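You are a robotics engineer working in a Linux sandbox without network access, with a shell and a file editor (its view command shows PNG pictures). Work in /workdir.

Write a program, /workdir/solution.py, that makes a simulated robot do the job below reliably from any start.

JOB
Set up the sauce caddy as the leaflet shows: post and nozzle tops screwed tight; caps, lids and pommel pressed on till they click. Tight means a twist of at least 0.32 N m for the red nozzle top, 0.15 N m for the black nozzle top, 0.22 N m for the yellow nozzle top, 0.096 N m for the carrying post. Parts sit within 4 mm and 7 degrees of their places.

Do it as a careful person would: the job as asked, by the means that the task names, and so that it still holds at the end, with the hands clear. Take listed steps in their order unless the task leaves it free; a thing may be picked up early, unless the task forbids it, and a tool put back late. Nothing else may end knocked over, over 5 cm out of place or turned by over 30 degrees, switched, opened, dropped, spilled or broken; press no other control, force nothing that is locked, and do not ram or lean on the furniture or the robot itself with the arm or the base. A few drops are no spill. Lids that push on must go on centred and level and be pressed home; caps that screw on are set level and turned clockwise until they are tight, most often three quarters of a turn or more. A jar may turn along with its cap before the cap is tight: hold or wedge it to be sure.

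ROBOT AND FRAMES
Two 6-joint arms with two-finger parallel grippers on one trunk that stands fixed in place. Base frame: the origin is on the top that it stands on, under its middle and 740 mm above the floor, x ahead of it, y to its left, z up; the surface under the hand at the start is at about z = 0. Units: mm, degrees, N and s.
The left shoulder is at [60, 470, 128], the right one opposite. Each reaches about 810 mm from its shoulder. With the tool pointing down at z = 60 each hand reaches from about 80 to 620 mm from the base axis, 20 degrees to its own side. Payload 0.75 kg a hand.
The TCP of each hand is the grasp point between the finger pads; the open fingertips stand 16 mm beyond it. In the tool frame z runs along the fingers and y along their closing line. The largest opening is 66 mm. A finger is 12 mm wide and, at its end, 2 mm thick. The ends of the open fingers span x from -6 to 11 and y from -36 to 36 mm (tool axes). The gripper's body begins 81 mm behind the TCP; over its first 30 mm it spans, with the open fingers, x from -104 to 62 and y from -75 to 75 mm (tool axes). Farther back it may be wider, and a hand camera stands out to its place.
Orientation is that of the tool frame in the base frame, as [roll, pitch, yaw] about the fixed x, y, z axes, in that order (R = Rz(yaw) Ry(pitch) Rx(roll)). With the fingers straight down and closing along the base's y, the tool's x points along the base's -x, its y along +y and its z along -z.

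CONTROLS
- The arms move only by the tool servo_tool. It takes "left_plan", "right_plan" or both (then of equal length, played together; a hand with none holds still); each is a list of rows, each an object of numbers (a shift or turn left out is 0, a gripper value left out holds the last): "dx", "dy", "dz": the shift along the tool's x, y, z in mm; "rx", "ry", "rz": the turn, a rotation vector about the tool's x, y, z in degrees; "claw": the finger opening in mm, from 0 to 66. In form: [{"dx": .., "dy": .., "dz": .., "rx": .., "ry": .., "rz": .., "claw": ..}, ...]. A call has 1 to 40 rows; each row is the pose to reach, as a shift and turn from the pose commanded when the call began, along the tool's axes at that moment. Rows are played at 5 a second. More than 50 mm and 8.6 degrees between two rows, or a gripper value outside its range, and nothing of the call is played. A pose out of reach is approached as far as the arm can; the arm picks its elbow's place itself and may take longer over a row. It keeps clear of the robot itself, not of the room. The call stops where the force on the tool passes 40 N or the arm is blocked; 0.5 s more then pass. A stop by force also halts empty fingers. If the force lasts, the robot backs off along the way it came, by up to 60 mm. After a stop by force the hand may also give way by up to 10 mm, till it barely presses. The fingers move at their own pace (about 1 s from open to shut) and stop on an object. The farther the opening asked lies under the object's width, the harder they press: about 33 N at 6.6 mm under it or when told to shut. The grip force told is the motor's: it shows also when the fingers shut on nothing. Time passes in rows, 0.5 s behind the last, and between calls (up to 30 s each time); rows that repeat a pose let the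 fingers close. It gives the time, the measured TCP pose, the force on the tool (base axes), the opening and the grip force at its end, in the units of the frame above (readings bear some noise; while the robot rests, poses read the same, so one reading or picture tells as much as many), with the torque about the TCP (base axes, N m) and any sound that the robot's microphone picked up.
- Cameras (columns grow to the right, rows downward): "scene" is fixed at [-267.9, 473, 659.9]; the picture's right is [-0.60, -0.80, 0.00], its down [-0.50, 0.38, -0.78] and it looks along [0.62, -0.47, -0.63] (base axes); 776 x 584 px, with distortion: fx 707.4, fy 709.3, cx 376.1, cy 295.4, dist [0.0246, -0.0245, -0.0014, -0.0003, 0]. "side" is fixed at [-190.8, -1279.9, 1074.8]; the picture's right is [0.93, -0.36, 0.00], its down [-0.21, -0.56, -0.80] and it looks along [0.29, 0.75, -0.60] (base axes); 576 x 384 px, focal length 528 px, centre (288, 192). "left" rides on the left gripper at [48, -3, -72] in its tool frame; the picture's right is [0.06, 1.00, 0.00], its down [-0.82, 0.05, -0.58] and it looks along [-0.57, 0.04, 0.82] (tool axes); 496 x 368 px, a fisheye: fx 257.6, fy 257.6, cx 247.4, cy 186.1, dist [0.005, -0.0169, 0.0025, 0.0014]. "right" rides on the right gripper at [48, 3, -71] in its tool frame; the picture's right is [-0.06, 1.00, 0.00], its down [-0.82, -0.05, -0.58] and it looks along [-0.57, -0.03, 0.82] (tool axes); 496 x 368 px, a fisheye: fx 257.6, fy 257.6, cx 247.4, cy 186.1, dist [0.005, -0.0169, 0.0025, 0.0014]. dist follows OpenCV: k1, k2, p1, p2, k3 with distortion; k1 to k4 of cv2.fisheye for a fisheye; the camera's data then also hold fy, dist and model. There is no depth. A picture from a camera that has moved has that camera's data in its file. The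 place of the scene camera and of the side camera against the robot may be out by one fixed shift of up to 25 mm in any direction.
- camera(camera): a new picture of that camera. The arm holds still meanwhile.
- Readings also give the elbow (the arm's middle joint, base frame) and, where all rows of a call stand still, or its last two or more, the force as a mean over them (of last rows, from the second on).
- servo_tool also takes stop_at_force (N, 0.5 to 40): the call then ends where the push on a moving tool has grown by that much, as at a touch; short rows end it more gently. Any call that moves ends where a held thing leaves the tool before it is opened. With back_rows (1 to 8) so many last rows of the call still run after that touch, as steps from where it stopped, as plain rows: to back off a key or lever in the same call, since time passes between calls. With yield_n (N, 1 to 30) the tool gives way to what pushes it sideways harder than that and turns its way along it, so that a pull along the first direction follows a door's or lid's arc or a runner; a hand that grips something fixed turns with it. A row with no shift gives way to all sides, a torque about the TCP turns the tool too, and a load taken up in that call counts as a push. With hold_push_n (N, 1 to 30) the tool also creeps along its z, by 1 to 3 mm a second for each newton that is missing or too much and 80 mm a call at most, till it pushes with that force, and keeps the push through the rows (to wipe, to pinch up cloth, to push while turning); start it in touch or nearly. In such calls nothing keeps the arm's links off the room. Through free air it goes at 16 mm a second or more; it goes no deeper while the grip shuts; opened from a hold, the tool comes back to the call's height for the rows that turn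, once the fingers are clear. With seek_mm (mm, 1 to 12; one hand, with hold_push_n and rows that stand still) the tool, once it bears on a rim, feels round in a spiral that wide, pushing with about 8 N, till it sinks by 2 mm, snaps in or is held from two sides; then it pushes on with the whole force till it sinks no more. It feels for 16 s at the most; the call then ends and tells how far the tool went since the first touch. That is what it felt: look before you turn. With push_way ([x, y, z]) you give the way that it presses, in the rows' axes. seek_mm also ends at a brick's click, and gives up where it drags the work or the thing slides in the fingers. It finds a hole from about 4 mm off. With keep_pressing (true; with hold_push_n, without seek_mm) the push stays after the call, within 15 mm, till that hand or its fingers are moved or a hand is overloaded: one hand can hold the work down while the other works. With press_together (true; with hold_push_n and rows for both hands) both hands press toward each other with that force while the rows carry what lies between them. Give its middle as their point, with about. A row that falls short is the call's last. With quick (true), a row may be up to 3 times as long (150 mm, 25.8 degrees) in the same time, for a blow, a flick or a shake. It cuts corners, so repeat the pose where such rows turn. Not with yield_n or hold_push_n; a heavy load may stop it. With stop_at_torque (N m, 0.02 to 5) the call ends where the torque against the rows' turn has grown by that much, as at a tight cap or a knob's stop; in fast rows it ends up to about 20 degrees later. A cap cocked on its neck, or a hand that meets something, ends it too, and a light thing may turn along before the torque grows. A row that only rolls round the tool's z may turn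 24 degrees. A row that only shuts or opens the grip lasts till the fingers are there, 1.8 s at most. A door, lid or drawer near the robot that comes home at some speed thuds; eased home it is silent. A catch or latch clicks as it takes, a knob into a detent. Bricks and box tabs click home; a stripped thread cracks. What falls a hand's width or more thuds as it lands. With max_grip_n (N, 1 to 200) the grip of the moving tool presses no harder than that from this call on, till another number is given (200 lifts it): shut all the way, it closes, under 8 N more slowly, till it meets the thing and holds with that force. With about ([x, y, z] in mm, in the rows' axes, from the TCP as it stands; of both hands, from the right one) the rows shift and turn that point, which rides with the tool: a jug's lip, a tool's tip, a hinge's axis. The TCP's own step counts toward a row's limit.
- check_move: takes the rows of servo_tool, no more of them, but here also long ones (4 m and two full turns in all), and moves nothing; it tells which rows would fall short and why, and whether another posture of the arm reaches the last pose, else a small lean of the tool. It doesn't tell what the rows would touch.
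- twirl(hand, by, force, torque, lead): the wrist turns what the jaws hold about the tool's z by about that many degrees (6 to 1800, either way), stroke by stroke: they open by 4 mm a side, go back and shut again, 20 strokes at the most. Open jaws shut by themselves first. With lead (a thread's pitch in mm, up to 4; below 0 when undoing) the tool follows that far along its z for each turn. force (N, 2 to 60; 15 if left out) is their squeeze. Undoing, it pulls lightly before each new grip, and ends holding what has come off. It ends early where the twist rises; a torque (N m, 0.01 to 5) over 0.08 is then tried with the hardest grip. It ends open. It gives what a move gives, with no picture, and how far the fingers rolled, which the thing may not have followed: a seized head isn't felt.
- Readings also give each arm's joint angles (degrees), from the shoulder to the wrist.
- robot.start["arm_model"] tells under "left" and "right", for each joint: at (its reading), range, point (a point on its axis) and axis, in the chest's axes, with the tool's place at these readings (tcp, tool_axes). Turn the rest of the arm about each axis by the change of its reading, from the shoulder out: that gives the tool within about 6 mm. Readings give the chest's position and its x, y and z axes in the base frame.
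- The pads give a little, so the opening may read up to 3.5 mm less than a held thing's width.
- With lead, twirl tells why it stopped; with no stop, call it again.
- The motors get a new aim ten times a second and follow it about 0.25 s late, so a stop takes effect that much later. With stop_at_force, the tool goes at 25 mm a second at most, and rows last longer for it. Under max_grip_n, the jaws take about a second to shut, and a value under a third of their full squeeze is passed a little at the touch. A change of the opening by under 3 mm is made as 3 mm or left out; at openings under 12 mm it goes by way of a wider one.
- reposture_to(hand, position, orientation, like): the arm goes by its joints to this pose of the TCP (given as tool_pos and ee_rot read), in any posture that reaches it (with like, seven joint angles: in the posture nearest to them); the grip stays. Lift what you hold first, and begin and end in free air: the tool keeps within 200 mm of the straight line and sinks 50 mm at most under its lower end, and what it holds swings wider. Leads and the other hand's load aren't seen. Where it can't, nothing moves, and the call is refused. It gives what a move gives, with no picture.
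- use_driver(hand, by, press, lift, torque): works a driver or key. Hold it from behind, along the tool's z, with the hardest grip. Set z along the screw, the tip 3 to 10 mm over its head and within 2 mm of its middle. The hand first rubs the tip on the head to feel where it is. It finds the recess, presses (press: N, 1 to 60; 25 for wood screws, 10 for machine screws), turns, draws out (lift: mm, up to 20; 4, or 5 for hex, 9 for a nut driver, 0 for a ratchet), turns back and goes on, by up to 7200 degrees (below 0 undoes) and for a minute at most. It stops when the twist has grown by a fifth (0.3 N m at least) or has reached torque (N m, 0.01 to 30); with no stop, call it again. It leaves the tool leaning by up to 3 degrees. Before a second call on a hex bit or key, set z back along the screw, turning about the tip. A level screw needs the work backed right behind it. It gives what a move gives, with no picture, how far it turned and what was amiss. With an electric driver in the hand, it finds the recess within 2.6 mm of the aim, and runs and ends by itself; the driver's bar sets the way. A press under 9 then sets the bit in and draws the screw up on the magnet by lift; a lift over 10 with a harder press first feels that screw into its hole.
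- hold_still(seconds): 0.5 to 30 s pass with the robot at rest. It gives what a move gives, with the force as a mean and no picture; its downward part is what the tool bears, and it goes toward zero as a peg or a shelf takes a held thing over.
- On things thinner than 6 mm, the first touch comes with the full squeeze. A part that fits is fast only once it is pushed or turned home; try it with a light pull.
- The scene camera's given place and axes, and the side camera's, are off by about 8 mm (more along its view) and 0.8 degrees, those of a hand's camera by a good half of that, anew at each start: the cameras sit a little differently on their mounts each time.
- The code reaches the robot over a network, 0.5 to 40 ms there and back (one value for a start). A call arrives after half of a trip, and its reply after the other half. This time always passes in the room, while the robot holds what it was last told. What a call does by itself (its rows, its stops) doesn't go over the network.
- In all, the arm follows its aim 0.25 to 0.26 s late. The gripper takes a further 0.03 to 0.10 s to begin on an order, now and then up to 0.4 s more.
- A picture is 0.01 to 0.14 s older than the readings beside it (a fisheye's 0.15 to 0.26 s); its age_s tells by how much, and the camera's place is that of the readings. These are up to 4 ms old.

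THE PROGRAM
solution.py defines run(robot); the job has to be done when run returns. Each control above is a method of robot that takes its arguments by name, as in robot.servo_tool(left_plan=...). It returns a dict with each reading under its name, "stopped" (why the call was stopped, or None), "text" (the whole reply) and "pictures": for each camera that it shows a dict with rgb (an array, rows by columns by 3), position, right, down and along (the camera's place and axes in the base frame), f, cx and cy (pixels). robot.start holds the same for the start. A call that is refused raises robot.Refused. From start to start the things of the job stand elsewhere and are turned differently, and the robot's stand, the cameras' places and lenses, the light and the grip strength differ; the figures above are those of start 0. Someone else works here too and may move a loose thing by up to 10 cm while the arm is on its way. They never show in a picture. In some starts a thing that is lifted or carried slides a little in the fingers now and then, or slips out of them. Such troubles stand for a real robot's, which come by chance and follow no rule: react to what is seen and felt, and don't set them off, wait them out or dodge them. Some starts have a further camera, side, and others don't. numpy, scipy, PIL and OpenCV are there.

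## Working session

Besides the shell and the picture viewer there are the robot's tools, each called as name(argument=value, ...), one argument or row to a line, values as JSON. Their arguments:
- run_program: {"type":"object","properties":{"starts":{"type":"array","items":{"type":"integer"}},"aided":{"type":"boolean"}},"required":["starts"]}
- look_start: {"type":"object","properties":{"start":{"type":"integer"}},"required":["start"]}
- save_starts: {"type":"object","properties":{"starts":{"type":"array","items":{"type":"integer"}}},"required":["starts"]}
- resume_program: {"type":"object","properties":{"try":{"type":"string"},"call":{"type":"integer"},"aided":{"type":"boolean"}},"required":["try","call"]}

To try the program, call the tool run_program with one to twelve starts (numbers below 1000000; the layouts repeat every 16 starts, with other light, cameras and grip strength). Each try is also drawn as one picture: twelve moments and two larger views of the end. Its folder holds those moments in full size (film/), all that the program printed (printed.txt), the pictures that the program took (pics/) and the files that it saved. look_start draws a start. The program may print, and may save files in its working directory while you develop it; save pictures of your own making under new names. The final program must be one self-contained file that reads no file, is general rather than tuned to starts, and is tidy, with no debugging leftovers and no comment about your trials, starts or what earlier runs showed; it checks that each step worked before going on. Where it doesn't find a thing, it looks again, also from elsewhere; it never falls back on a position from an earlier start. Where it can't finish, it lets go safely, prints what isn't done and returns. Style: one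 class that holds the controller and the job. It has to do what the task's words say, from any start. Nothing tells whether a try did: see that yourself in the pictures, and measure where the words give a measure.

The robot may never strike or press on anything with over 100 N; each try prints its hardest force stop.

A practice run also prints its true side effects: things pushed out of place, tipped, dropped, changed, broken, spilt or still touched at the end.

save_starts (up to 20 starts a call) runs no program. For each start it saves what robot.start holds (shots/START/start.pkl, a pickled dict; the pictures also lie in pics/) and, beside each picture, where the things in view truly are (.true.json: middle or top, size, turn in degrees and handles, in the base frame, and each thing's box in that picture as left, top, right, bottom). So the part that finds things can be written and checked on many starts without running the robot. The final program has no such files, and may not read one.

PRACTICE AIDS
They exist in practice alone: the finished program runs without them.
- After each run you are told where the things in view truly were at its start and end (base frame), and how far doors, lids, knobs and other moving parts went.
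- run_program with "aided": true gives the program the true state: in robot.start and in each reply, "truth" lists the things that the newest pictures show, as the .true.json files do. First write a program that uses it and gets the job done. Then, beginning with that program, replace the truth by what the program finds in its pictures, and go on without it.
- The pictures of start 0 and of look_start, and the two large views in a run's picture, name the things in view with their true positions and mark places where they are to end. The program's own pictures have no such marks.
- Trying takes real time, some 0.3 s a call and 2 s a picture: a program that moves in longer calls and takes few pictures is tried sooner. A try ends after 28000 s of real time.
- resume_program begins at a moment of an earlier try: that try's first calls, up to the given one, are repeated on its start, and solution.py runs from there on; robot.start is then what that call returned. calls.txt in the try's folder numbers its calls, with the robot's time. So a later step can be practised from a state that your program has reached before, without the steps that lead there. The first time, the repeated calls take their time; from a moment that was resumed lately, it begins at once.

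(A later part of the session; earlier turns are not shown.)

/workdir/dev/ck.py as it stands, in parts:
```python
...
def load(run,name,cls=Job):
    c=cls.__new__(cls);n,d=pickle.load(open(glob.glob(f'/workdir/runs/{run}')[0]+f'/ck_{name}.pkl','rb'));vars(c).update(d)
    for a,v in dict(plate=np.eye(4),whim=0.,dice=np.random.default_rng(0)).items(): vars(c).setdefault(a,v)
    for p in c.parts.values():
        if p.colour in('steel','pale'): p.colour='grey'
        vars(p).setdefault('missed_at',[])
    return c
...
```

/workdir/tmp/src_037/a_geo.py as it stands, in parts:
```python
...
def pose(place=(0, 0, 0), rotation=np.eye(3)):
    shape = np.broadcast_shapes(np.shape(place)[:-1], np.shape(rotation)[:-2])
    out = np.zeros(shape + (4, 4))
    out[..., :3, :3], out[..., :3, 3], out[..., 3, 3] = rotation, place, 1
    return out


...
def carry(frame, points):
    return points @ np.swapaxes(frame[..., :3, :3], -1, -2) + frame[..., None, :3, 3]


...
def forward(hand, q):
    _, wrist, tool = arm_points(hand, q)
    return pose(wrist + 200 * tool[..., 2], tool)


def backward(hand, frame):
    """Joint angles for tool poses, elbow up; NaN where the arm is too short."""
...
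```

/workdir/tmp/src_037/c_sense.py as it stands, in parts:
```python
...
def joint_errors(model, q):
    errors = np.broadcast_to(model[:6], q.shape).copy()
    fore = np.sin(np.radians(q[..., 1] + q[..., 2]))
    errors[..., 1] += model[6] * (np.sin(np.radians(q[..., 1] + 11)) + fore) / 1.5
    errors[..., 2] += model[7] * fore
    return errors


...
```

```bash
cd /workdir/dev; cat > t32.py <<'E'
"calls with true tool pose (model of nearest picture)"
from ck import *
run=sys.argv[1];a,b=int(sys.argv[2]),int(sys.argv[3])
D=pickle.load(open(f'/workdir/runs/{run}/log.pkl','rb'));st=None
S=np.array([*STUD[int(run.split('start')[1])%16][:2],0]);words=sys.argv[4].split(',') if len(sys.argv)>4 else []
for e in D['log']:
    if e['name']=='camera':
        st=e['state']
        if a<=e['n']<=b: print(e['n'],'cam',[(t['name'][:12],(np.array(t['centre'])-S).round(1).tolist(),t['yaw'],t['tilt']) for t in e['r'].get('truth',[]) if any(w in t['name'] for w in words)],st['by'][-3:-1])
    elif a<=e['n']<=b:
        r=e['r'];k=e['k'];h='left' if 'left_plan' in k or k.get('hand')=='left' else 'right';p=k.get(h+'_plan',[{}])
        T=pose(r[h+'_tool_pos'],Rotation.from_euler('xyz',r[h+'_ee_rot'],degrees=True).as_matrix());q=backward(h,T);m=st['arms'][h][0]
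        M=pose(-m[14:])@forward(h,q+joint_errors(m,q))
        print(e['n'],e['name'][:5],h[0],len(p),'claw',p[0].get('claw'),'pad',carry(M,PAD[None])[0],'z',(M[:3,2]*57.3).round(),'gap',r[h+'_finger_gap'],'F',r[h+'_force'],'STOP' if r['stopped'] else '',r.get('heard') or '')
E
python t32.py 037_start0 66 76 "black tip"; python t32.py 037_start0 96 106 "black tip";  python t32.py 037_start0 122 132 "red tip"; python t32.py 037_start0 46 54 "yellow tip"
```

```text
66 cam [('black tip ca', [121.0, 423.0, 7.0], -128.0, 90)] ['look_from', 'look']
67 servo l 7 claw 36.0 pad [139.3 445.6  35.3] z [-24. -31. -42.] gap 35.9 F [-10.9, -0.7, 0.5]  
68 cam [('black tip ca', [121.0, 423.0, 7.0], -128.0, 90)] ['take', 'look']
69 servo l 4 claw None pad [124.7 426.7   9.3] z [-24. -31. -42.] gap 36.1 F [6.8, 2.9, 7.4]  
70 servo l 1 claw None pad [124.9 426.9   9.2] z [-23. -31. -42.] gap 36.1 F [11.2, 4.3, 13.3]  
71 servo l 1 claw None pad [124.9 426.9   9.2] z [-23. -31. -42.] gap 36.1 F [10.2, 5.5, 14.3]  
72 cam [('black tip ca', [121.0, 423.0, 7.0], -128.0, 90)] ['take', 'look']
73 servo l 3 claw None pad [126.3 428.6   9.5] z [-17. -34. -43.] gap 35.9 F [11.5, 7.1, 8.4]  
74 servo l 1 claw None pad [126.6 429.3   9.5] z [-17. -35. -42.] gap 35.9 F [4.3, 9.8, 20.9]  
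75 servo l 1 claw None pad [126.6 429.4   9.3] z [-17. -35. -42.] gap 35.6 F [-3.6, 9.2, 26.4]  
76 servo l 2 claw 0.0 pad [125.7 427.6   9.5] z [-17. -36. -42.] gap 23.9 F [2.4, -1.1, 1.3] STOP 
96 servo l 3 claw 36.0 pad [135.5 444.7  34.3] z [-19. -34. -42.] gap 35.9 F [-9.9, -1.0, 0.5]  
97 cam [('black tip ca', [121.0, 420.0, 7.0], 150.0, 90)] ['take', 'look']
98 servo l 4 claw None pad [123.4 422.5   9.3] z [-19. -35. -42.] gap 36.1 F [4.3, 3.6, 6.5]  
99 servo l 1 claw None pad [123.5 422.5   9.2] z [-18. -35. -42.] gap 36.1 F [6.6, 5.4, 12.7]  
100 servo l 1 claw None pad [123.6 422.5   9.2] z [-18. -35. -42.] gap 36.4 F [6.5, 4.9, 18.0]  
101 cam [('black tip ca', [121.0, 420.0, 7.0], 150.0, 90)] ['take', 'look']
102 servo l 2 claw None pad [125.3 424.6   9.2] z [-12. -36. -42.] gap 36.4 F [7.4, 6.0, 10.5]  
103 servo l 1 claw None pad [125.8 425.3   9.4] z [-12. -38. -42.] gap 36.4 F [2.3, 6.0, 20.9]  
104 servo l 1 claw None pad [125.7 425.1   9.3] z [-12. -37. -42.] gap 36.1 F [-9.8, 6.4, 23.8]  
105 servo l 2 claw 0.0 pad [124.1 424.5   9.5] z [-13. -37. -42.] gap 13.0 F [-0.3, -1.4, 0.4] STOP 
106 servo l 4 claw None pad [117.2 412.8  30.6] z [-15. -36. -42.] gap 13.0 F [-1.5, -1.2, -7.4]  
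122 servo l 3 claw 36.0 pad [-160.2  252.6   35. ] z [ 36.  16. -42.] gap 35.9 F [2.5, 8.1, 0.5]  
123 cam [('red tip cap', [-135.0, 263.0, 7.0], 115.0, 88)] ['take', 'look']
124 servo l 4 claw None pad [-137.4  262.3    9.2] z [ 36.  16. -42.] gap 36.4 F [-5.1, -3.4, 13.4]  
125 servo l 1 claw None pad [-137.6  262.     9.2] z [ 36.  15. -42.] gap 36.7 F [-10.2, -6.2, 20.6]  
126 servo l 1 claw None pad [-137.6  262.     9.2] z [ 36.  15. -42.] gap 36.7 F [-10.3, -4.0, 23.1]  
127 cam [('red tip cap', [-135.0, 263.0, 7.0], 115.0, 88)] ['take', 'look']
128 servo l 1 claw None pad [-137.4  261.4    9.3] z [ 35.  16. -42.] gap 36.7 F [-8.5, 11.7, 27.8]  
129 servo l 1 claw None pad [-137.1  261.     9.2] z [ 35.  17. -42.] gap 35.6 F [-10.6, 12.0, 33.4]  
130 servo l 1 claw None pad [-137.3  261.     9.2] z [ 35.  17. -42.] gap 35.6 F [-0.2, 2.2, 1.9] STOP 
131 servo l 2 claw 0.0 pad [-137.2  260.9    9.2] z [ 35.  17. -42.] gap 13.0 F [-0.3, 1.6, 1.2]  
132 servo l 4 claw None pad [-126.5  266.4   29.5] z [ 34.  19. -42.] gap 13.0 F [0.5, 1.0, -6.9]  
46 servo l 10 claw 36.0 pad [-202.5  239.4   34.7] z [ 34.  19. -42.] gap 36.4 F [3.0, 8.7, 1.9]  
47 cam [('yellow tip c', [-180.0, 253.0, 7.0], 120.0, 90)] ['take', 'look']
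48 servo l 4 claw None pad [-180.4  251.7    8.8] z [ 34.  19. -42.] gap 36.4 F [-4.3, -4.3, 10.4]  
49 cam [('yellow tip c', [-180.0, 253.0, 7.0], 120.0, 90)] ['take', 'look']
50 servo l 1 claw None pad [-181.2  250.9    9. ] z [ 33.  21. -42.] gap 36.1 F [1.7, 10.1, 10.9]  
51 servo l 1 claw None pad [-181.2  250.9    9. ] z [ 33.  21. -42.] gap 36.1 F [0.4, 7.8, 17.1]  
52 servo l 1 claw None pad [-181.1  250.8    9. ] z [ 33.  21. -42.] gap 36.1 F [-2.0, -0.8, 23.7]  
53 servo l 2 claw 0.0 pad [-182.6  252.4    8.8] z [ 32.  22. -42.] gap 13.0 F [-1.6, 5.2, 24.5]  
54 servo l 4 claw None pad [-185.9  251.6   30.4] z [ 31.  22. -43.] gap 13.0 F [-0.2, 0.4, -7.2]  
```

```bash
cd /workdir/dev; cat > t33.py <<'E'
"jumps of things between pictures, and origin estimates"
from ck import *
for run in sys.argv[1:]:
    D=pickle.load(open(f'/workdir/runs/{run}/log.pkl','rb'));last={};S=np.array([*STUD[int(run.split('start')[1])%16][:2],0]);print(run);held=set()
    for e in D['log']:
        if e['name']!='camera': continue
        st=e['state'];h={a[1] for a in st['arms'].values() if a[1]}
        seen={}
        for t in e['r'].get('truth',[]):
            seen.setdefault(t['name'],[]).append(np.array(t['centre'])-S)
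        out=[]
        for k,v in seen.items():
            for c in v:
                if k in last and c[2]<75:
                    d=[np.linalg.norm(c-o) for o in last[k]];o=last[k][int(np.argmin(d))]
                    if min(d)>6 and abs(c[2]-o[2])<10 and 'cap' not in k or min(d)>25 and abs(c[2]-o[2])<10: out.append(f'{k[:14]} {o.round()}->{c.round()}')
            last[k]=v if 'spoon' not in k else (last.get(k,[])+v)[-12:]
        if out and len(out)>0: print('  ',e['n'],st['by'][-4:-2],h,out[:3],len(out),'orig',(st['arms']['left'][0][14:16]-S[:2]).round())
E
python t33.py 037_start0; sed -n 100,215p ../runs/037_start0/out.txt | cut -c1-150
```

```text
037_start0
   115 ['inspect', 'look_from'] set() ['red tip cap [-123.  196.    7.]->[-135.  263.    7.]'] 1 orig [ 3. -0.]
   1257 ['recover', 'look_from'] set() ['red squeeze bo [ 51. 119.  72.]->[68. 87. 72.]', 'black squeeze  [50. 39. 72.]->[68.  8. 72.]', 'yellow squeeze [ 50. -40.  72.]->[ 69. -72.  72.]'] 10 orig [3. 0.]
  >take post {cost=2.99 hand=right grip=<[  0.4  -0.4 118.5] z[  0.    0.  -57.3]> gap=40.00 goal=<[-0.  0. 18.] z[ 0.   0.  57.3]>} [139] t=213.2
    refit post -> True 0.44 <[150.8 -53.8   9.2] z[ 0.1 -0.2 57.3]> [142]
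    refit post -> True 0.58 <[150.9 -55.3   8.7] z[ 0.3  0.  57.3]> [144]
  take post -> True  [148]
  check_hold right -> 0.57 <[  2.6  -0.1 117.6] z[ -1.2   0.1 -57.3]> [150]
   entered [0. 0. 0.] [ 1.1 -0.6  3. ]
   down [0.4 0.7 2.8]
  reach_round post -> right  [158]
   [187 servo_tool] stopped in row 25 (right hand): the torque grew by the amount asked; the commanded pose is now the measured one
   twists [ 0. 10. 12. 17. 24. 24.]
MARK post call 199 t=319.5
mount post -> None  [199]
inspect yellow cap -> None <[-164.3  -80.9   -0. ] z[ 0.   0.  57.3]> [199]
inspect black cap -> None <[-150.  131.    0.] z[ 0.  -0.  57.3]> [199]
inspect red cap -> None <[-150.8  -20.4   -0. ] z[ 0.   0.  57.3]> [199]
>mount yellow bottle [199] t=319.5
  hand_over yellow bottle -> {cost=9.68 hand=left grip=<[ 0.2 -0.4 86.5] z[  0.    0.  -57.3]> gap=66.00 goal=<[-179.9  220.3    0. ] z[ 0.   0.  57.3
  >take yellow bottle {cost=9.68 hand=left grip=<[ 0.2 -0.4 86.5] z[  0.    0.  -57.3]> gap=66.00 goal=<[-179.9  220.3    0. ] z[ 0.   0.  57.3]>} [19
    refit yellow bottle -> True 0.97 <[-145.1  386.6    0.1] z[-0.  -0.  57.3]> [202]
    refit yellow bottle -> True 0.86 <[-144.9  386.7   -0.6] z[-0.   0.  57.3]> [204]
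  take yellow bottle -> True  [206]
    check_hold left -> 0.92 <[-1.9  0.  85.2] z[  0.4   0.  -57.3]> [208]
    refit yellow bottle -> True 0.84 <[-178.1  218.6    0.2] z[-0.  -0.  57.3]> [212]
  set_down left -> None  [212]
  >take yellow bottle {cost=7.61 hand=right grip=<[ 0.  -3.8 85.8] z[ -0.   23.3 -52.3]> gap=66.00 goal=<[ 50. -40.  15.] z[-0.  -0.  57.3]>} [212] t=
    refit yellow bottle -> True 0.88 <[-177.9  218.4    0.2] z[-0.  -0.  57.3]> [215]
    refit yellow bottle -> True 0.75 <[-177.7  218.3   -0.2] z[-0.  -0.  57.3]> [218]
  take yellow bottle -> True  [221]
  check_hold right -> 0.75 <[31.6 -0.2 79.1] z[-23.2   0.1 -52.4]> [223]
   entered [0. 0. 0.] [-0.2  2.7 21.2]
   down [0.4 1.9 1.8]
  refit yellow bottle -> True 0.75 <[ 50.1 -41.4  15.2] z[-0.  -0.  57.3]> [232]
MARK yellow_bottle call 232 t=365.4
mount yellow bottle -> None  [232]
inspect yellow cap -> None <[-164.3  -80.9   -0. ] z[ 0.   0.  57.3]> [232]
inspect black cap -> None <[-150.  131.    0.] z[ 0.  -0.  57.3]> [232]
inspect red cap -> None <[-150.8  -20.4   -0. ] z[ 0.   0.  57.3]> [232]
>mount black bottle [232] t=365.4
  >take black bottle {cost=4.46 hand=left grip=<[-1.2  1.2 86.4] z[  8.4  -8.4 -56. ]> gap=66.00 goal=<[50. 40. 15.] z[-0.   0.  57.3]>} [232] t=365.4
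    refit black bottle -> True 0.75 <[114.4 199.1   8.9] z[-0.   0.  57.3]> [235]
    refit black bottle -> True 0.63 <[114.1 199.5   8.9] z[-0.   0.  57.3]> [237]
  take black bottle -> True  [241]
  check_hold left -> 0.66 <[16.  -0.1 85.5] z[-12.  -0. -56.]> [243]
   entered [0. 0. 0.] [-0.2 -1.1 20.2]
   down [-0.6 -1.6 -0.5]
  refit black bottle -> True 0.68 <[50.1 39.9 15. ] z[-0.   0.  57.3]> [251]
MARK black_bottle call 251 t=388.1
mount black bottle -> None  [251]
inspect yellow cap -> None <[-164.3  -80.9   -0. ] z[ 0.   0.  57.3]> [251]
inspect black cap -> None <[-150.  131.    0.] z[ 0.  -0.  57.3]> [251]
inspect red cap -> None <[-150.8  -20.4   -0. ] z[ 0.   0.  57.3]> [251]
>mount red bottle [251] t=388.1
  >take red bottle {cost=2.20 hand=left grip=<[ 0.4 -0.2 86.5] z[ -0.   -0.  -57.3]> gap=66.00 goal=<[ 49.7 120.6  15. ] z[-0.   0.  57.3]>} [251] t=3
    refit red bottle -> True 0.93 <[ 50.  347.5   9. ] z[-0.  -0.  57.3]> [253]
    refit red bottle -> True 0.74 <[ 49.3 347.3   8.5] z[-0.   0.  57.3]> [256]
  take red bottle -> True  [258]
  check_hold left -> 0.94 <[ 0.2  0.1 86. ] z[ -0.3   0.  -57.3]> [260]
   entered [0. 0. 0.] [-0.3  0.1 20.6]
   down [ 0.2 -0.2 -0.1]
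  refit red bottle -> True 0.71 <[ 50.5 120.2  15.1] z[-0.  -0.  57.3]> [269]
MARK red_bottle call 269 t=408.5
mount red bottle -> None  [269]
>mount yellow nozzle [269] t=408.5
  hand_over yellow nozzle -> {cost=4.94 hand=left grip=<[ 0.5  0.  18.5] z[  0.   -0.  -57.3]> gap=62.00 goal=<[-134.9   70.2    0. ] z[-0.  -0.  57.3
  >take yellow nozzle {cost=4.94 hand=left grip=<[ 0.5  0.  18.5] z[  0.   -0.  -57.3]> gap=62.00 goal=<[-134.9   70.2    0. ] z[-0.  -0.  57.3]>} [26
    refit yellow nozzle -> True 0.94 <[ 39.8 272.9   9.1] z[-0.   0.  57.3]> [271]
    refit yellow nozzle -> True 0.96 <[ 39.1 272.8   8.7] z[-0.  -0.  57.3]> [274]
  take yellow nozzle -> True  [276]
    check_hold left -> 0.96 <[ 0.9  0.1 17. ] z[  0.1   0.  -57.3]> [278]
    refit yellow nozzle -> True 0.95 <[-134.3   71.4    0. ] z[-0.  -0.  57.3]> [282]
  set_down left -> None  [282]
  >take yellow nozzle {cost=3.06 hand=right grip=<[ 0.4  0.3 18.5] z[ -0.   -0.  -57.3]> gap=62.00 goal=<[ 50.1 -41.1 117.2] z[-0.   0.  57.3]>} [282]
    refit yellow nozzle -> True 0.96 <[-133.5   71.2    0.1] z[-0.   0.  57.3]> [285]
    refit yellow nozzle -> True 0.71 <[-131.9   72.8    0.2] z[-0.   0.  57.3]> [289]
  take yellow nozzle -> True  [292]
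  check_hold right -> 0.95 <[ 4.6  0.  18.3] z[ -0.1   0.  -57.3]> [294]
  sight yellow bottle -> 0.70 <[ 50.1 -40.1  15.2] z[-0.  -0.  57.3]> [294]
   entered [0. 0. 0.] [0.2 0.4 5.8]
   down [-0.  -0.   5.5]
  reach_round yellow nozzle -> right  [300]
   cant 12.5 [ 1.1  1.4 -0.9] [-0.5 -0.9  0. ]
   twists [ 0. -1. 13. 20. 26. 34. 41. 46.]
  sight yellow nozzle -> 0.77 <[ 51.1 -40.4 117. ] z[ 0.   0.  57.3]> [341]
MARK yellow_nozzle call 341 t=518.6
mount yellow nozzle -> None  [341]
>mount black nozzle [341] t=518.6
  >take black nozzle {cost=6.51 hand=left grip=<[-1.7  0.  18.4] z[ 11.9  -0.  -56. ]> gap=62.00 goal=<[ 50.5  38.8 117. ] z[-0.   0.  57.3]>} [341] t
    refit black nozzle -> True 0.89 <[-73.1 279.2   8.9] z[-0.  -0.  57.3]> [344]
    refit black nozzle -> True 0.88 <[-72.5 278.7   9.3] z[-0.   0.  57.3]> [347]
  take black nozzle -> True  [349]
  check_hold left -> 0.94 <[ 2.1 -0.  18.3] z[-12.  -0. -56.]> [351]
  sight black bottle -> 0.58 <[45.6 33.6 15. ] z[-0.   0.  57.3]> [351]
   entered [0. 0. 0.] [ 0.4 -1.  11.7]
   entered [0.  0.4 0. ] [ 0.4 -0.8 11.8]
   entered [-0.4  0.4  0. ] [ 0.6 -0.2 11.6]
  check_hold left -> 0.94 <[ 2.1  0.  18.3] z[-12.  -0. -56.]> [371]
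  sight black bottle -> 0.63 <[46.2 34.9 15. ] z[-0.   0.  57.3]> [371]
   entered [-0.8  0.4  0. ] [ 0.7 -0.9 11.5]
   entered [-0.8  0.8  0. ] [ 0.7 -1.4 11.5]
   entered [-0.8  0.8  0. ] [-0.5  0.  11.6]
  check_hold left -> 0.94 <[ 2.1  0.  18.3] z[-12.  -0. -56.]> [391]
  sight black bottle -> 0.63 <[46.6 35.2 15. ] z[-0.   0.  57.3]> [391]
   entered [0.8 1.2 0. ] [ 0.8 -1.4 11.4]
   entered [0.4 1.6 0. ] [ 1.4 -1.7 11.7]
   entered [0.4 1.6 0. ] [ 0.9 -1.5 11.5]
  check_hold left -> 0.94 <[ 2.1  0.  18.3] z[-12.  -0. -56.]> [410]
  sight black bottle -> 0.61 <[46.4 35.1 15. ] z[-0.   0.  57.3]> [410]
   entered [0.  1.6 0. ] [ 2.3 -0.9 11.4]
   entered [0.  1.6 0. ] [-1.1 -0.1 11.6]
   entered [0.4 1.6 0. ] [ 1.5 -1.3 11.5]
!mount black nozzle Trouble('the black nozzle does not go in') [428]
black nozzle: the black nozzle does not go in
>recover black nozzle [428] t=606.8
MARK trouble428 call 428 t=606.8
      check_hold left -> 0.96 <[ 2.2  0.1 18.3] z[-12.  -0. -56.]> [431]
      refit black nozzle -> True 0.93 <[-59.2 220.    9.1] z[ 0.   0.  57.3]> [435]
```

```bash
cd /workdir/dev; sed -n 560,592p ../runs/037_start0/out.txt | cut -c1-150; python t32.py 037_start0 1205 1257 "black sq,black no" | cut -c1-170 | tail -42; cat w2.py; python w2.py 037_start0 351 371 1257
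```

```text
   press 16 [-0.2  0.3  0.9] [-0.5, -1.4, 15.7] False
   [1221 servo_tool] heard: snap
   press 21 [-0.7 -0.2 -0.2] [-1.1, -1.4, 19.3] True
  sight pommel -> 0.92 <[  1.   0. 176.] z[ 0.   0.  57.3]> [1225]
MARK pommel call 1225 t=1462.4
mount pommel -> None  [1225]
>mount black nozzle [1225] t=1462.4
  >take black nozzle {cost=6.13 hand=left grip=<[ 0.4  1.6 18.4] z[ -3.1 -11.5 -56. ]> gap=62.00 goal=<[ 46.4  34.5 117. ] z[-0.   0.  57.3]>} [1225] 
    refit black nozzle -> True 0.90 <[-178.3  267.1    0.1] z[-0.   0.  57.3]> [1229]
    refit black nozzle -> True 0.68 <[-178.2  267.9   -0.5] z[-0.   0.  57.3]> [1231]
  take black nozzle -> True  [1234]
  check_hold left -> 0.93 <[-0.5  0.  17.5] z[-11.9  -0.  -56. ]> [1236]
  sight black bottle -> 0.68 <[50.6 38.8 15. ] z[-0.   0.  57.3]> [1236]
   entered [0. 0. 0.] [-1.  -0.8  5.3]
   down [-0.1 -0.1  5.3]
  reach_round black nozzle -> left  [1245]
!mount black nozzle Trouble('the black nozzle is not between the fingers') [1252]
black nozzle: the black nozzle is not between the fingers
>recover black nozzle [1252] t=1501.5
MARK trouble1252 call 1252 t=1501.5
  sight black nozzle -> -0.03 <[ 49.8  40.3 119. ] z[ 0.   0.  57.3]> [1257]
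  !find black nozzle Trouble('the black nozzle is nowhere to be seen') [1283]
!recover black nozzle Trouble('the black nozzle is nowhere to be seen') [1283]
black nozzle: the black nozzle is nowhere to be seen
>recover black nozzle [1283] t=1560.5
MARK trouble1283 call 1283 t=1560.5
  find black nozzle -> None <[-22.9  90.2  15. ] z[-0.   0.  57.3]> [1295]
recover black nozzle -> None  [1295]
>mount black nozzle [1295] t=1583.0
  hand_over black nozzle -> {cost=inf}  [1295]
!mount black nozzle Trouble('there is no way to take the black nozzle') [1295]
black nozzle: there is no way to take the black nozzle
>recover black nozzle [1295] t=1583.0
1216 servo r 1 claw None pad [  3.1   1.1 214.8] z [  0.   0. -57.] gap 36.1 F [1.5, 2.4, 4.9]  
1217 servo r 4 claw None pad [  2.9   1.3 202.8] z [ -0.  -0. -57.] gap 36.1 F [9.9, 17.1, 5.7]  
1218 servo r 2 claw None pad [  2.7   1.5 200. ] z [ -0.  -0. -57.] gap 36.1 F [7.5, 13.8, 5.4]  
1219 servo r 3 claw None pad [  2.6   1.4 199.3] z [ -0.  -0. -57.] gap 36.1 F [-5.1, -7.5, 4.8]  
1220 servo r 3 claw None pad [  2.7   1.5 199.2] z [ -0.  -0. -57.] gap 36.1 F [-0.5, -1.4, 15.7]  
1221 servo r 3 claw None pad [  2.1   1.  198. ] z [ -0.  -0. -57.] gap 36.1 F [-1.1, -1.4, 19.3]  snap
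1222 servo r 4 claw 60.0 pad [  2.5   0.1 186.7] z [ -1.  -2. -57.] gap 60.1 F [-3.0, -1.5, -6.4]  
1223 servo r 3 claw None pad [  2.4   0.8 182.8] z [ -1.  -2. -57.] gap 60.1 F [5.9, 11.3, 4.0]  
1224 servo r 4 claw None pad [  2.8   1.5 208.2] z [ -1.  -2. -57.] gap 60.1 F [-7.9, -13.5, -6.9]  
1225 cam [('black squeez', [50.0, 39.0, 72.0], 50.0, 0), ('black nozzle', [-178.0, 267.0, 22.0], 0.0, 0)] ['come_off', 'look']
1226 servo r 29 claw None pad [ -33.6 -226.2  284.1] z [  0.   0. -57.] gap 60.1 F [5.6, 6.5, 7.6]  
1227 servo r 4 claw None pad [ -42.9 -245.5  279.6] z [  0.   0. -57.] gap 60.1 F [5.4, 5.5, 7.2]  
1228 servo l 20 claw 62.0 pad [-178.3  276.7   46.6] z [ -3. -11. -56.] gap 62.4 F [1.4, -1.0, 5.1]  
1229 cam [('black squeez', [50.0, 39.0, 72.0], 50.0, 0), ('black nozzle', [-178.0, 267.0, 22.0], 0.0, 0)] ['take', 'look']
1230 servo l 4 claw None pad [-177.4  268.2    9.8] z [ -3. -12. -56.] gap 62.4 F [1.7, -1.7, 5.0]  
1231 cam [('black squeez', [50.0, 39.0, 72.0], 50.0, 0), ('black nozzle', [-178.0, 267.0, 22.0], 0.0, 0)] ['take', 'look']
1232 servo l 1 claw None pad [-177.7  267.4    7. ] z [ -3. -12. -56.] gap 62.4 F [0.8, 0.1, 9.8]  
1233 servo l 2 claw 0.0 pad [-178.2  267.3    7. ] z [ -3. -12. -56.] gap 37.7 F [-0.2, 1.5, 7.2]  
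1234 servo l 4 claw None pad [-178.1  268.3   35. ] z [ -3. -11. -56.] gap 37.7 F [0.3, 0.2, -8.0]  
1235 servo l 12 claw None pad [ -5.5  58.  146.1] z [ -3. -11. -56.] gap 37.7 F [-8.0, 13.5, -5.0]  
1236 cam [('black squeez', [50.0, 39.0, 72.0], 50.0, 0), ('black nozzle', [-5.0, 57.0, 162.0], 0.0, 0)] ['size_up', 'look']
1237 servo l 4 claw None pad [ 44.3  34.5 151.3] z [ -3. -12. -56.] gap 37.7 F [-9.3, 16.4, -4.8]  
1238 servo l 2 claw None pad [ 50.2  39.4 140.1] z [ -3. -11. -56.] gap 37.7 F [13.3, -21.0, 3.4]  
1239 servo l 1 claw None pad [ 50.5  40.  140.3] z [ -3. -12. -56.] gap 37.7 F [13.5, -21.0, 3.3]  
1240 servo l 1 claw None pad [ 52.   41.6 141.5] z [ -3. -12. -56.] gap 37.7 F [13.7, -20.5, 3.7]  
1241 servo l 1 claw None pad [ 52.4  42.  141.5] z [ -3. -12. -56.] gap 37.7 F [-10.1, 16.5, -5.2]  
1242 servo l 1 claw None pad [ 50.9  41.3 141. ] z [ -3. -12. -56.] gap 37.7 F [-8.8, 14.8, -3.4]  
1243 servo l 4 claw None pad [ 50.3  40.3 128.9] z [ -3. -11. -56.] gap 37.7 F [0.0, 0.0, 6.6]  
1244 servo l 1 claw None pad [ 50.2  40.3 128.9] z [ -3. -11. -56.] gap 37.7 F [5.3, -9.1, 2.1]  
1245 servo l 4 claw 62.0 pad [ 50.1  40.1 127.7] z [ -3. -11. -56.] gap 61.6 F [10.7, -16.9, 2.6]  
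1246 servo l 4 claw 52.0 pad [ 48.9  39.2 128.6] z [ -0.   0. -57.] gap 51.7 F [-12.0, 21.2, -7.3]  
1247 servo l 9 claw None pad [ 27.8  25.8 128. ] z [ -1.  -0. -57.] gap 51.0 F [-4.1, -3.7, 1.3]  
1248 servo l 3 claw None pad [ 28.5  28.6 128.1] z [ -1.  -0. -57.] gap 51.2 F [7.6, -27.4, 4.4]  
1249 servo l 3 claw None pad [ 34.4  34.4 129.2] z [ -1.   0. -57.] gap 50.4 F [-11.8, 5.7, -7.0]  
1250 servo l 2 claw None pad [ 85.5  59.  130.8] z [  1.  -0. -57.] gap 51.7 F [-10.1, 14.8, -4.2]  
1251 servo l 4 claw None pad [ 50.3  40.4 130.3] z [ -0.   0. -57.] gap 51.7 F [-11.0, 19.6, -6.4]  
1252 servo l 2 claw 0.0 pad [ 49.8  40.  129. ] z [ -0.   0. -57.] gap 0.0 F [4.1, -4.1, 3.4]  
1253 servo l 4 claw 18.0 pad [ 50.2  39.8 126.2] z [  0.   0. -57.] gap 17.9 F [8.9, -15.1, 4.8]  
1254 servo l 3 claw None pad [ 50.   39.9 157.3] z [  0.  -0. -57.] gap 17.9 F [-9.0, 17.6, -5.7]  
1255 servo l 14 claw None pad [-42.6 350.8 287.2] z [ -0.   0. -57.] gap 17.9 F [4.3, -5.1, 7.0]  
1256 servo r 11 claw 66.0 pad [ 41.3  34.8 227.9] z [  6.  11. -56.] gap 66.0 F [-8.3, -14.8, -8.3]  
1257 cam [('black squeez', [68.0, 8.0, 72.0], 54.0, 0), ('black nozzle', [68.0, 8.0, 143.0], -115.0, 0)] ['look_from', 'look']
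from ck import *
# python w2.py RUN part n...  overlay state AFTER the look (next snapshot)
run=sys.argv[1];ns=[int(a) for a in sys.argv[2:]];c=load(run,'end');ims=[]
V=views(run,c)
for v,w in zip(V,V[1:]+V[-1:]):
    if v.n in ns:
        restore(c,v)
        B=[TRAY,PLATE]+fixt()+[b for p in c.standing_about() for b in bodies(p)]+c.held_bodies(v)
        k=1.3 if len(ns)>4 else 1.9
        im=draw(v,B,k,7);cv2.putText(im,str(v.n),(5,20),0,.7,(255,255,255),2);ims.append(im)
show(ims,3 if len(ns)>4 else 2)
```

View /workdir/tmp/a.png

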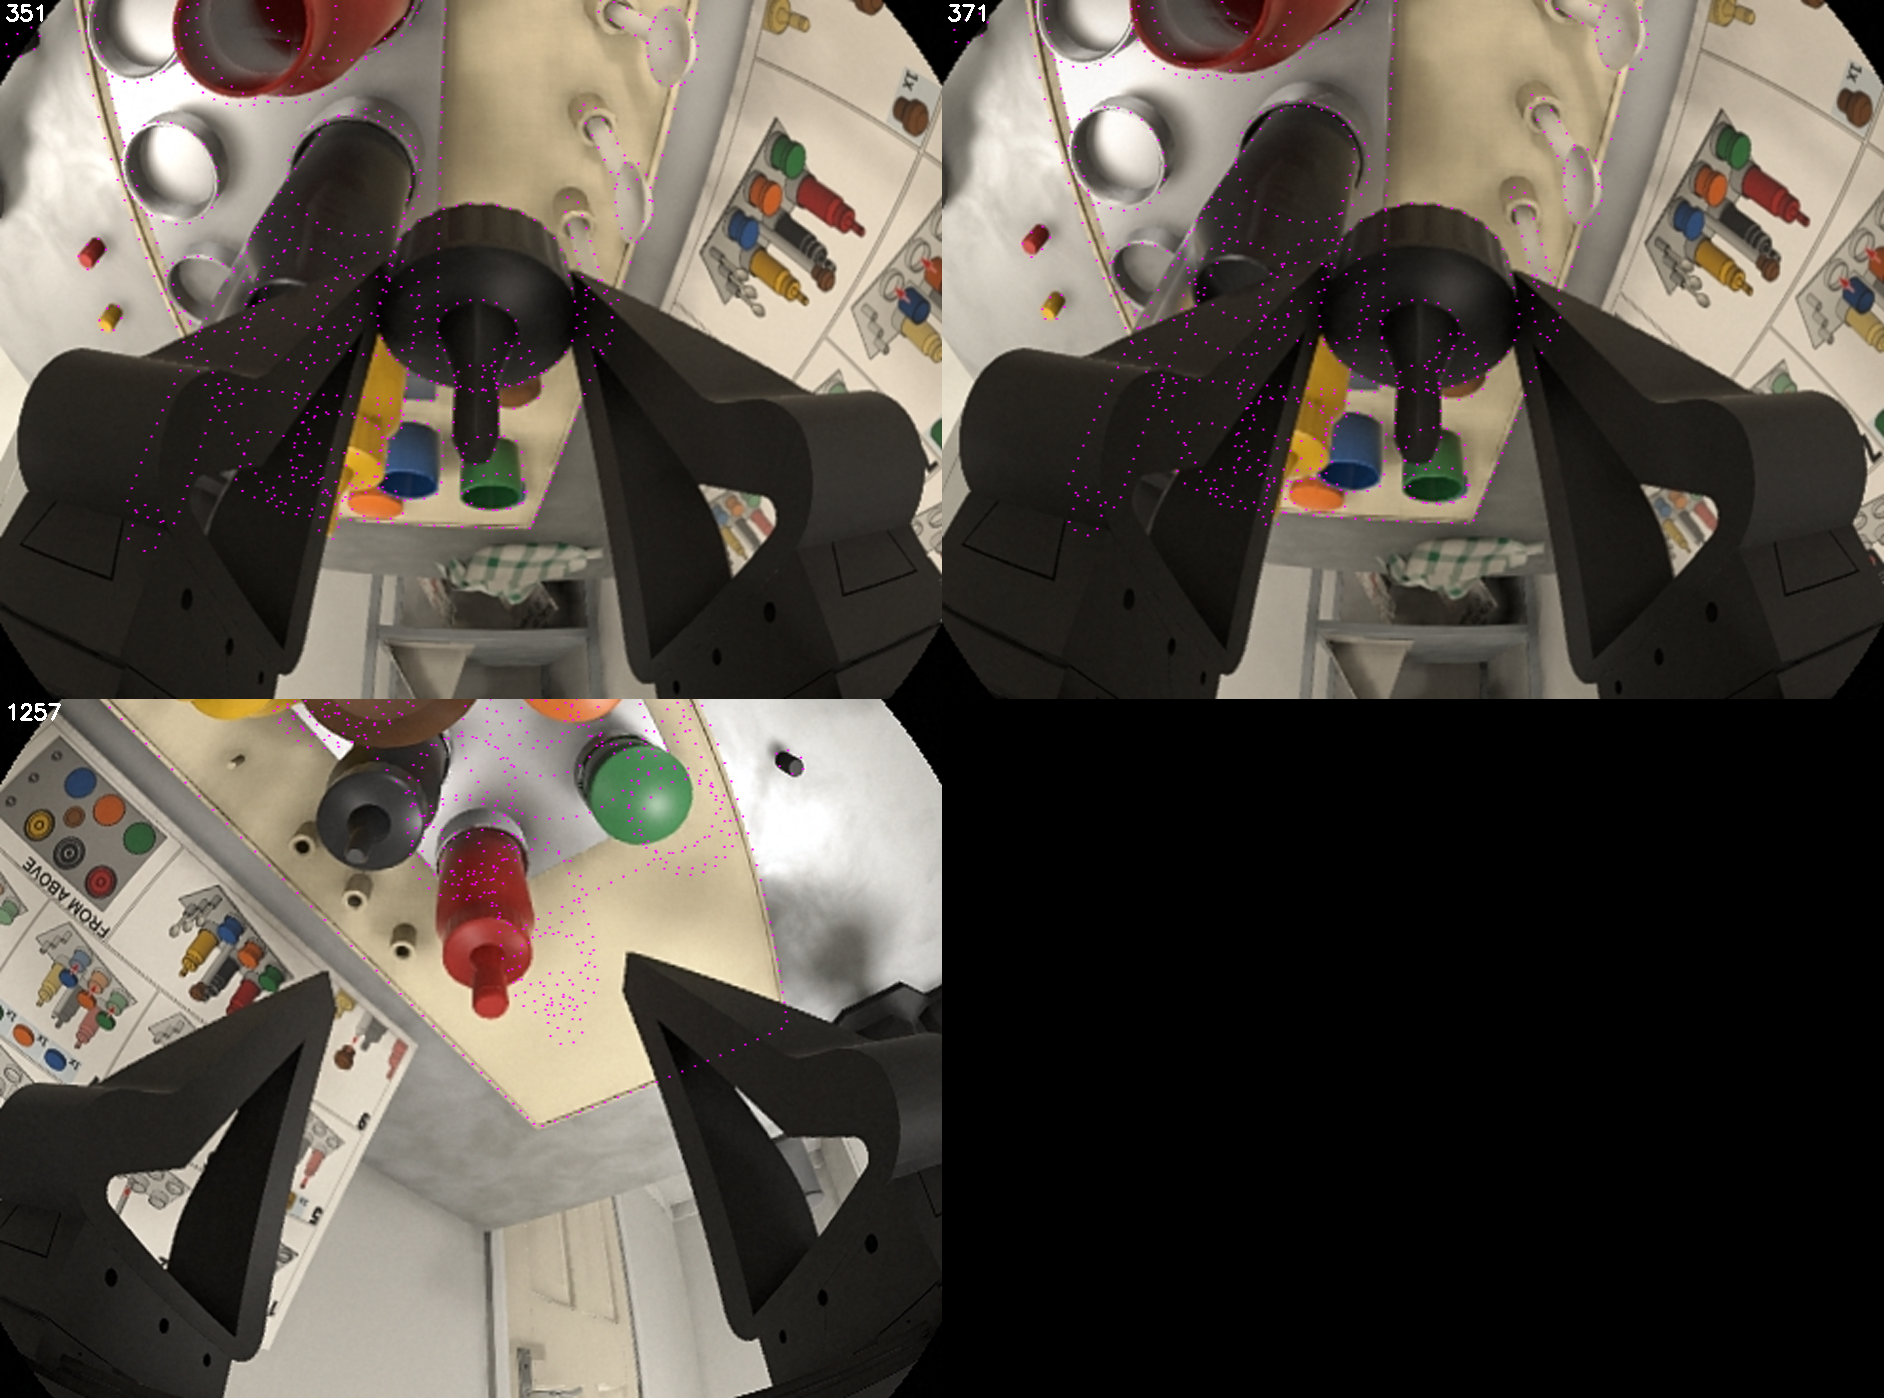

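```bash
cd /workdir/dev; sed -n 200,240p ../runs/037_start6/out.txt | cut -c1-170 | grep -v "^    [a-z~^]" ; for s in 9 12 14; do echo == $s; grep -n -A28 ">mount first spoon" ../runs/037_start$s/out.txt | cut -c1-170 | head -0; sed -n '/>mount first spoon/,/nowhere/p' ../runs/037_start$s/out.txt | cut -c1-175 | head -62; done
```

```text
   entered [0. 0. 0.] [ 0.8 -2.1 11.7]
   entered [0. 0. 0.] [ 0.1 -1.4 12.1]
   entered [0.  0.4 0. ] [ 1.1 -2.5 11.7]
  check_hold left -> 0.88 <[-2.2  1.1 17.1] z[ 23.    0.  -52.5]> [401]
  sight black bottle -> 0.87 <[49.9 38.3 15. ] z[-0.   0.  57.3]> [401]
   entered [0.  0.4 0. ] [-0.9 -2.5 11.3]
   entered [0.  0.4 0. ] [ 0.1 -0.5 11.6]
   entered [-0.4  0.4  0. ] [ 0.7 -2.7 11.9]
  check_hold left -> 0.89 <[-2.2  1.1 17.2] z[ 23.    0.  -52.5]> [423]
  sight black bottle -> 0.88 <[50.  38.7 15. ] z[-0.   0.  57.3]> [423]
   entered [-0.4  0.4  0. ] [ 1.1 -1.9 11.6]
   entered [-0.4  0.4  0. ] [-0.2 -0.3  4.9]
   down [-0.  -0.1  4.9]
  !reach_round black nozzle LinAlgError('SVD did not converge') [444]
!mount black nozzle LinAlgError('SVD did not converge') [444]
Traceback (most recent call last):
  File "/workdir/dev/harness.py", line 35, in guard
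  File "/workdir/dev/harness.py", line 111, in <lambda>
  File "/workdir/src/f_steps.py", line 347, in work
  File "/workdir/src/f_steps.py", line 328, in persist
  File "/workdir/dev/harness.py", line 69, in g
  File "/workdir/dev/harness.py", line 103, in mount
    Job.mount(s,p);mark(s,p.name.replace(' ','_'))
  File "/workdir/src/f_steps.py", line 275, in mount
    (self.screw_post if part.kind == 'post' else self.screw_nozzle)(part)
  File "/workdir/src/f_steps.py", line 258, in screw_nozzle
  File "/workdir/dev/harness.py", line 69, in g
== 9
>mount first spoon [750] t=1103.9
  >take first spoon {cost=5.53 hand=right grip=<[-1.9 -3.3 63.8] z[ 11.7  20.2 -52.3]> gap=30.00 goal=<[ -57.1 -116.8   15. ] z[-0.   0.  57.3]>} [750] t=1103.9
    refit first spoon -> True 0.48 <[150.   14.7   9.1] z[-0.3  0.3 57.3]> [752]
    refit first spoon -> True 0.51 <[149.8  13.9   9.1] z[-0.5  0.4 57.3]> [754]
  take first spoon -> True  [756]
  check_hold right -> 0.70 <[22.5 -0.5 60. ] z[-23.    0.3 -52.5]> [758]
   entered [0. 0. 0.] [-0.6 -0.1 19.9]
   down [0.8 0.9 1.3]
  refit first spoon -> True 0.37 <[ -57.5 -117.3   15. ] z[-0.2  0.  57.3]> [768]
MARK first_spoon call 768 t=1125.6
mount first spoon -> None  [768]
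>mount second spoon [768] t=1125.6
  >take second spoon {cost=10.99 hand=right grip=<[ 0.  -5.8 62.8] z[  0.   33.7 -46.4]> gap=30.00 goal=<[  -2.2 -118.3   15. ] z[ 0.   0.  57.3]>} [768] t=1125.6
    refit second spoon -> True 0.30 <[150.2  64.8   9. ] z[ 0.1  0.  57.3]> [770]
    refit second spoon -> True 0.23 <[149.7  64.5   9. ] z[ 0.3  0.1 57.3]> [773]
  take second spoon -> True  [777]
  check_hold right -> 0.54 <[31.4 -0.6 54.1] z[-32.1   0.3 -47.4]> [779]
   entered [0. 0. 0.] [ 0.4  0.7 19.8]
   down [0.6 1.1 0.4]
  refit second spoon -> True 0.53 <[  -2.8 -118.6   15. ] z[-0.   0.  57.3]> [785]
MARK second_spoon call 785 t=1147.0
mount second spoon -> None  [785]
>mount third spoon [785] t=1147.0
  hand_over third spoon -> {cost=9.07 hand=left grip=<[ 0.4  0.4 64.5] z[  0.    0.  -57.3]> gap=30.00 goal=<[-155.7    3.9    0. ] z[ 0.   0.  57.3]>}  [785]
  >take third spoon {cost=9.07 hand=left grip=<[ 0.4  0.4 64.5] z[  0.    0.  -57.3]> gap=30.00 goal=<[-155.7    3.9    0. ] z[ 0.   0.  57.3]>} [785] t=1147.0
    refit third spoon -> True 0.47 <[149.6 114.8   9. ] z[-0.   0.  57.3]> [788]
    refit third spoon -> True 0.38 <[148.9 114.6   9.1] z[ 0.   0.1 57.3]> [791]
  take third spoon -> True  [793]
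    check_hold left -> 0.34 <[-0.1  0.  63.7] z[ -0.   -0.  -57.3]> [795]
    refit third spoon -> True 0.38 <[-155.     3.9   -0. ] z[ 0.  -0.2 57.3]> [799]
  set_down left -> None  [799]
  >take third spoon {cost=8.33 hand=right grip=<[ 1.9 -3.3 63.8] z[-11.6  20.  -52.4]> gap=30.00 goal=<[  52.8 -118.7   15. ] z[ 0.  -0.2 57.3]>} [799] t=1170.9
    refit third spoon -> True 0.59 <[-154.6    4.2    0.1] z[ 0.1 -0.2 57.3]> [802]
    refit third spoon -> True 0.59 <[-155.3    3.8    0.3] z[ 0.2 -0.3 57.3]> [805]
  take third spoon -> True  [808]
  check_hold right -> 0.30 <[23.1 -0.  60.7] z[-23.1   0.  -52.5]> [810]
   entered [0. 0. 0.] [ 0.6  1.1 29.6]
   entered [ 0.  -0.5  0. ] [ 1.9  1.3 29.5]
   entered [-0.5 -0.5  0. ] [ 2.4  2.1 29.3]
  check_hold right -> 0.33 <[23.1 -0.  60.7] z[-23.1   0.  -52.5]> [824]
   entered [-0.5 -0.5  0. ] [ 0.7  1.5 29.3]
   entered [-0.5 -0.5  0. ] [ 1.3  2.9 29.2]
   entered [-0.5 -0.5  0. ] [ 1.3  1.3 29.2]
  check_hold right -> 0.30 <[23.1 -0.  60.7] z[-23.1   0.  -52.5]> [843]
   entered [-0.5 -1.   0. ] [ 1.   2.  29.2]
   entered [-0.5 -1.   0. ] [ 1.6  2.5 29.1]
   entered [-0.5 -1.   0. ] [ 1.5  1.9 29.2]
  check_hold right -> 0.33 <[23.1 -0.  60.7] z[-23.1   0.  -52.5]> [858]
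   entered [-0.5 -1.   0. ] [ 1.3  2.5 29. ]
   entered [-0.5 -1.   0. ] [-0.2  1.8 28.8]
   entered [-0.5 -1.   0. ] [ 0.2  0.  28.3]
!mount third spoon Trouble('the third spoon does not go in') [871]
third spoon: the third spoon does not go in
>recover third spoon [871] t=1245.4
MARK trouble871 call 871 t=1245.4
      check_hold right -> 0.35 <[23.1 -0.  60.7] z[-23.1   0.  -52.5]> [874]
      refit third spoon -> True 0.09 <[-169.7  -85.2   -0.1] z[ 0.  -0.  57.3]> [878]
    set_down right -> None  [878]
  put_aside right -> None  [878]
  !find third spoon Trouble('the third spoon is nowhere to be seen') [901]
== 12
>mount first spoon [785] t=1069.3
  >take first spoon {cost=5.63 hand=right grip=<[-1.9 -3.3 63.8] z[ 11.7  20.2 -52.3]> gap=30.00 goal=<[ -55.4 -117.7   15. ] z[-0.   0.  57.3]>} [785] t=1069.3
    refit first spoon -> True 0.48 <[150.   15.1   8.9] z[-0.2  0.1 57.3]> [787]
    refit first spoon -> True 0.55 <[149.9  13.6   8.6] z[-0.5  0.3 57.3]> [789]
  take first spoon -> True  [794]
  check_hold right -> 0.61 <[18.9  0.1 67.8] z[-20.9  -0.1 -53.4]> [796]
   entered [0. 0. 0.] [ 0.3 -0.3 22. ]
   down [ 6.9 11.9 19.4]
  refit first spoon -> True 0.25 <[ -55.5 -118.1   15. ] z[-0.   0.  57.3]> [804]
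MARK first_spoon call 804 t=1092.0
mount first spoon -> None  [804]
>mount second spoon [804] t=1092.0
  hand_over second spoon -> {cost=13.98 hand=left grip=<[ 0.   1.7 64.4] z[  0.  -11.9 -56. ]> gap=30.00 goal=<[-178.8    4.4   -0. ] z[ 0.   0.  57.3]>}  [804]
  >take second spoon {cost=13.98 hand=left grip=<[ 0.   1.7 64.4] z[  0.  -11.9 -56. ]> gap=30.00 goal=<[-178.8    4.4   -0. ] z[ 0.   0.  57.3]>} [804] t=1092.0
    refit second spoon -> True 0.60 <[150.   65.2   9. ] z[ 0.3 -0.1 57.3]> [807]
    refit second spoon -> True 0.40 <[149.3  65.4   8.8] z[ 0.6 -0.1 57.3]> [809]
  take second spoon -> True  [814]
    check_hold left -> 0.60 <[11.4  1.  64.1] z[-10.5  -0.3 -56.3]> [816]
    refit second spoon -> True 0.13 <[-177.8    4.6    0. ] z[ 0.  -0.  57.3]> [820]
  set_down left -> None  [820]
  >take second spoon {cost=8.31 hand=right grip=<[ 1.9 -3.3 63.8] z[-11.6  20.2 -52.4]> gap=30.00 goal=<[  -0.3 -118.    15. ] z[ 0.  -0.  57.3]>} [820] t=1115.8
    refit second spoon -> True 0.01 <[-177.6    4.7    0.1] z[-0.  -0.  57.3]> [823]
    refit second spoon -> True 0.04 <[-177.8    4.6    0.1] z[-0.1 -0.  57.3]> [826]
  !take second spoon Trouble('the fingers missed the second spoon') [827]
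!mount second spoon Trouble('the fingers missed the second spoon') [827]
second spoon: the fingers missed the second spoon
>recover second spoon [827] t=1129.0
MARK trouble827 call 827 t=1129.0
  !find second spoon Trouble('the second spoon is nowhere to be seen') [855]
== 14
>mount first spoon [866] t=1200.4
  >take first spoon {cost=6.01 hand=right grip=<[-1.9 -3.3 63.8] z[ 11.7  20.2 -52.3]> gap=30.00 goal=<[ -55.6 -116.4   15. ] z[-0.   0.  57.3]>} [866] t=1200.4
    refit first spoon -> True 0.50 <[150.1  15.1   9. ] z[-0.   0.  57.3]> [868]
    refit first spoon -> True 0.49 <[150.   14.7   8.8] z[-0.1  0.1 57.3]> [870]
  take first spoon -> True  [873]
  check_hold right -> 0.50 <[25.7  1.  61.5] z[-27.6  -0.3 -50.2]> [875]
   entered [0. 0. 0.] [-1.   0.1 21.4]
   down [-0.1  1.   1.9]
  refit first spoon -> True 0.34 <[ -55.7 -116.8   15.1] z[ 0.1 -0.  57.3]> [882]
MARK first_spoon call 882 t=1220.2
mount first spoon -> None  [882]
>mount second spoon [882] t=1220.2
  >take second spoon {cost=11.79 hand=right grip=<[ 1.5 -5.6 62.8] z[ -8.7  32.5 -46.4]> gap=30.00 goal=<[  -0.6 -116.3   15. ] z[ 0.   0.  57.3]>} [882] t=1220.2
    refit second spoon -> True 0.60 <[149.8  64.5   8.8] z[ 0.3  0.1 57.3]> [884]
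    refit second spoon -> True 0.54 <[150.1  64.3   9. ] z[ 0.3  0.1 57.3]> [887]
  take second spoon -> True  [891]
  check_hold right -> 0.49 <[37.6  1.1 52.6] z[-37.4  -0.6 -43.4]> [893]
   entered [0. 0. 0.] [ 0.3  6.1 31.6]
   entered [0. 0. 0.] [-1.1 -0.3 19.5]
   down [-0.2  0.9  1.6]
  refit second spoon -> True 0.49 <[   0.1 -117.4   15.1] z[ 0.   0.1 57.3]> [907]
MARK second_spoon call 907 t=1248.1
mount second spoon -> None  [907]
>mount third spoon [907] t=1248.1
  hand_over third spoon -> {cost=9.55 hand=left grip=<[ 0.4  0.4 64.5] z[  0.    0.  -57.3]> gap=30.00 goal=<[-164.9   75.     0. ] z[ 0.   0.  57.3]>}  [907]
  >take third spoon {cost=9.55 hand=left grip=<[ 0.4  0.4 64.5] z[  0.    0.  -57.3]> gap=30.00 goal=<[-164.9   75.     0. ] z[ 0.   0.  57.3]>} [907] t=1248.1
    refit third spoon -> True 0.55 <[150.1 115.3   9. ] z[-0.2  0.1 57.3]> [910]
    refit third spoon -> True 0.35 <[149.9 115.1   9.3] z[-0.3  0.2 57.3]> [914]
  take third spoon -> True  [918]
    check_hold left -> 0.61 <[-2.1  0.4 74.2] z[  1.8  -0.2 -57.3]> [920]
    refit third spoon -> True 0.00 <[-163.6   75.3    0. ] z[ 0.   0.  57.3]> [924]
  set_down left -> None  [924]
  >take third spoon {cost=8.26 hand=right grip=<[ 1.9 -3.3 63.8] z[-11.7  20.2 -52.3]> gap=30.00 goal=<[  54.6 -117.8   15. ] z[-0.   0.  57.3]>} [924] t=1274.3
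    refit third spoon -> True 0.00 <[-163.6   75.3    0. ] z[ 0.  -0.  57.3]> [927]
    refit third spoon -> True 0.03 <[-163.9   75.2   -0.1] z[-0.  -0.  57.3]> [929]
  !take third spoon Trouble('the fingers missed the third spoon') [931]
!mount third spoon Trouble('the fingers missed the third spoon') [931]
third spoon: the fingers missed the third spoon
>recover third spoon [931] t=1285.9
MARK trouble931 call 931 t=1285.9
  !find third spoon Trouble('the third spoon is nowhere to be seen') [959]
```

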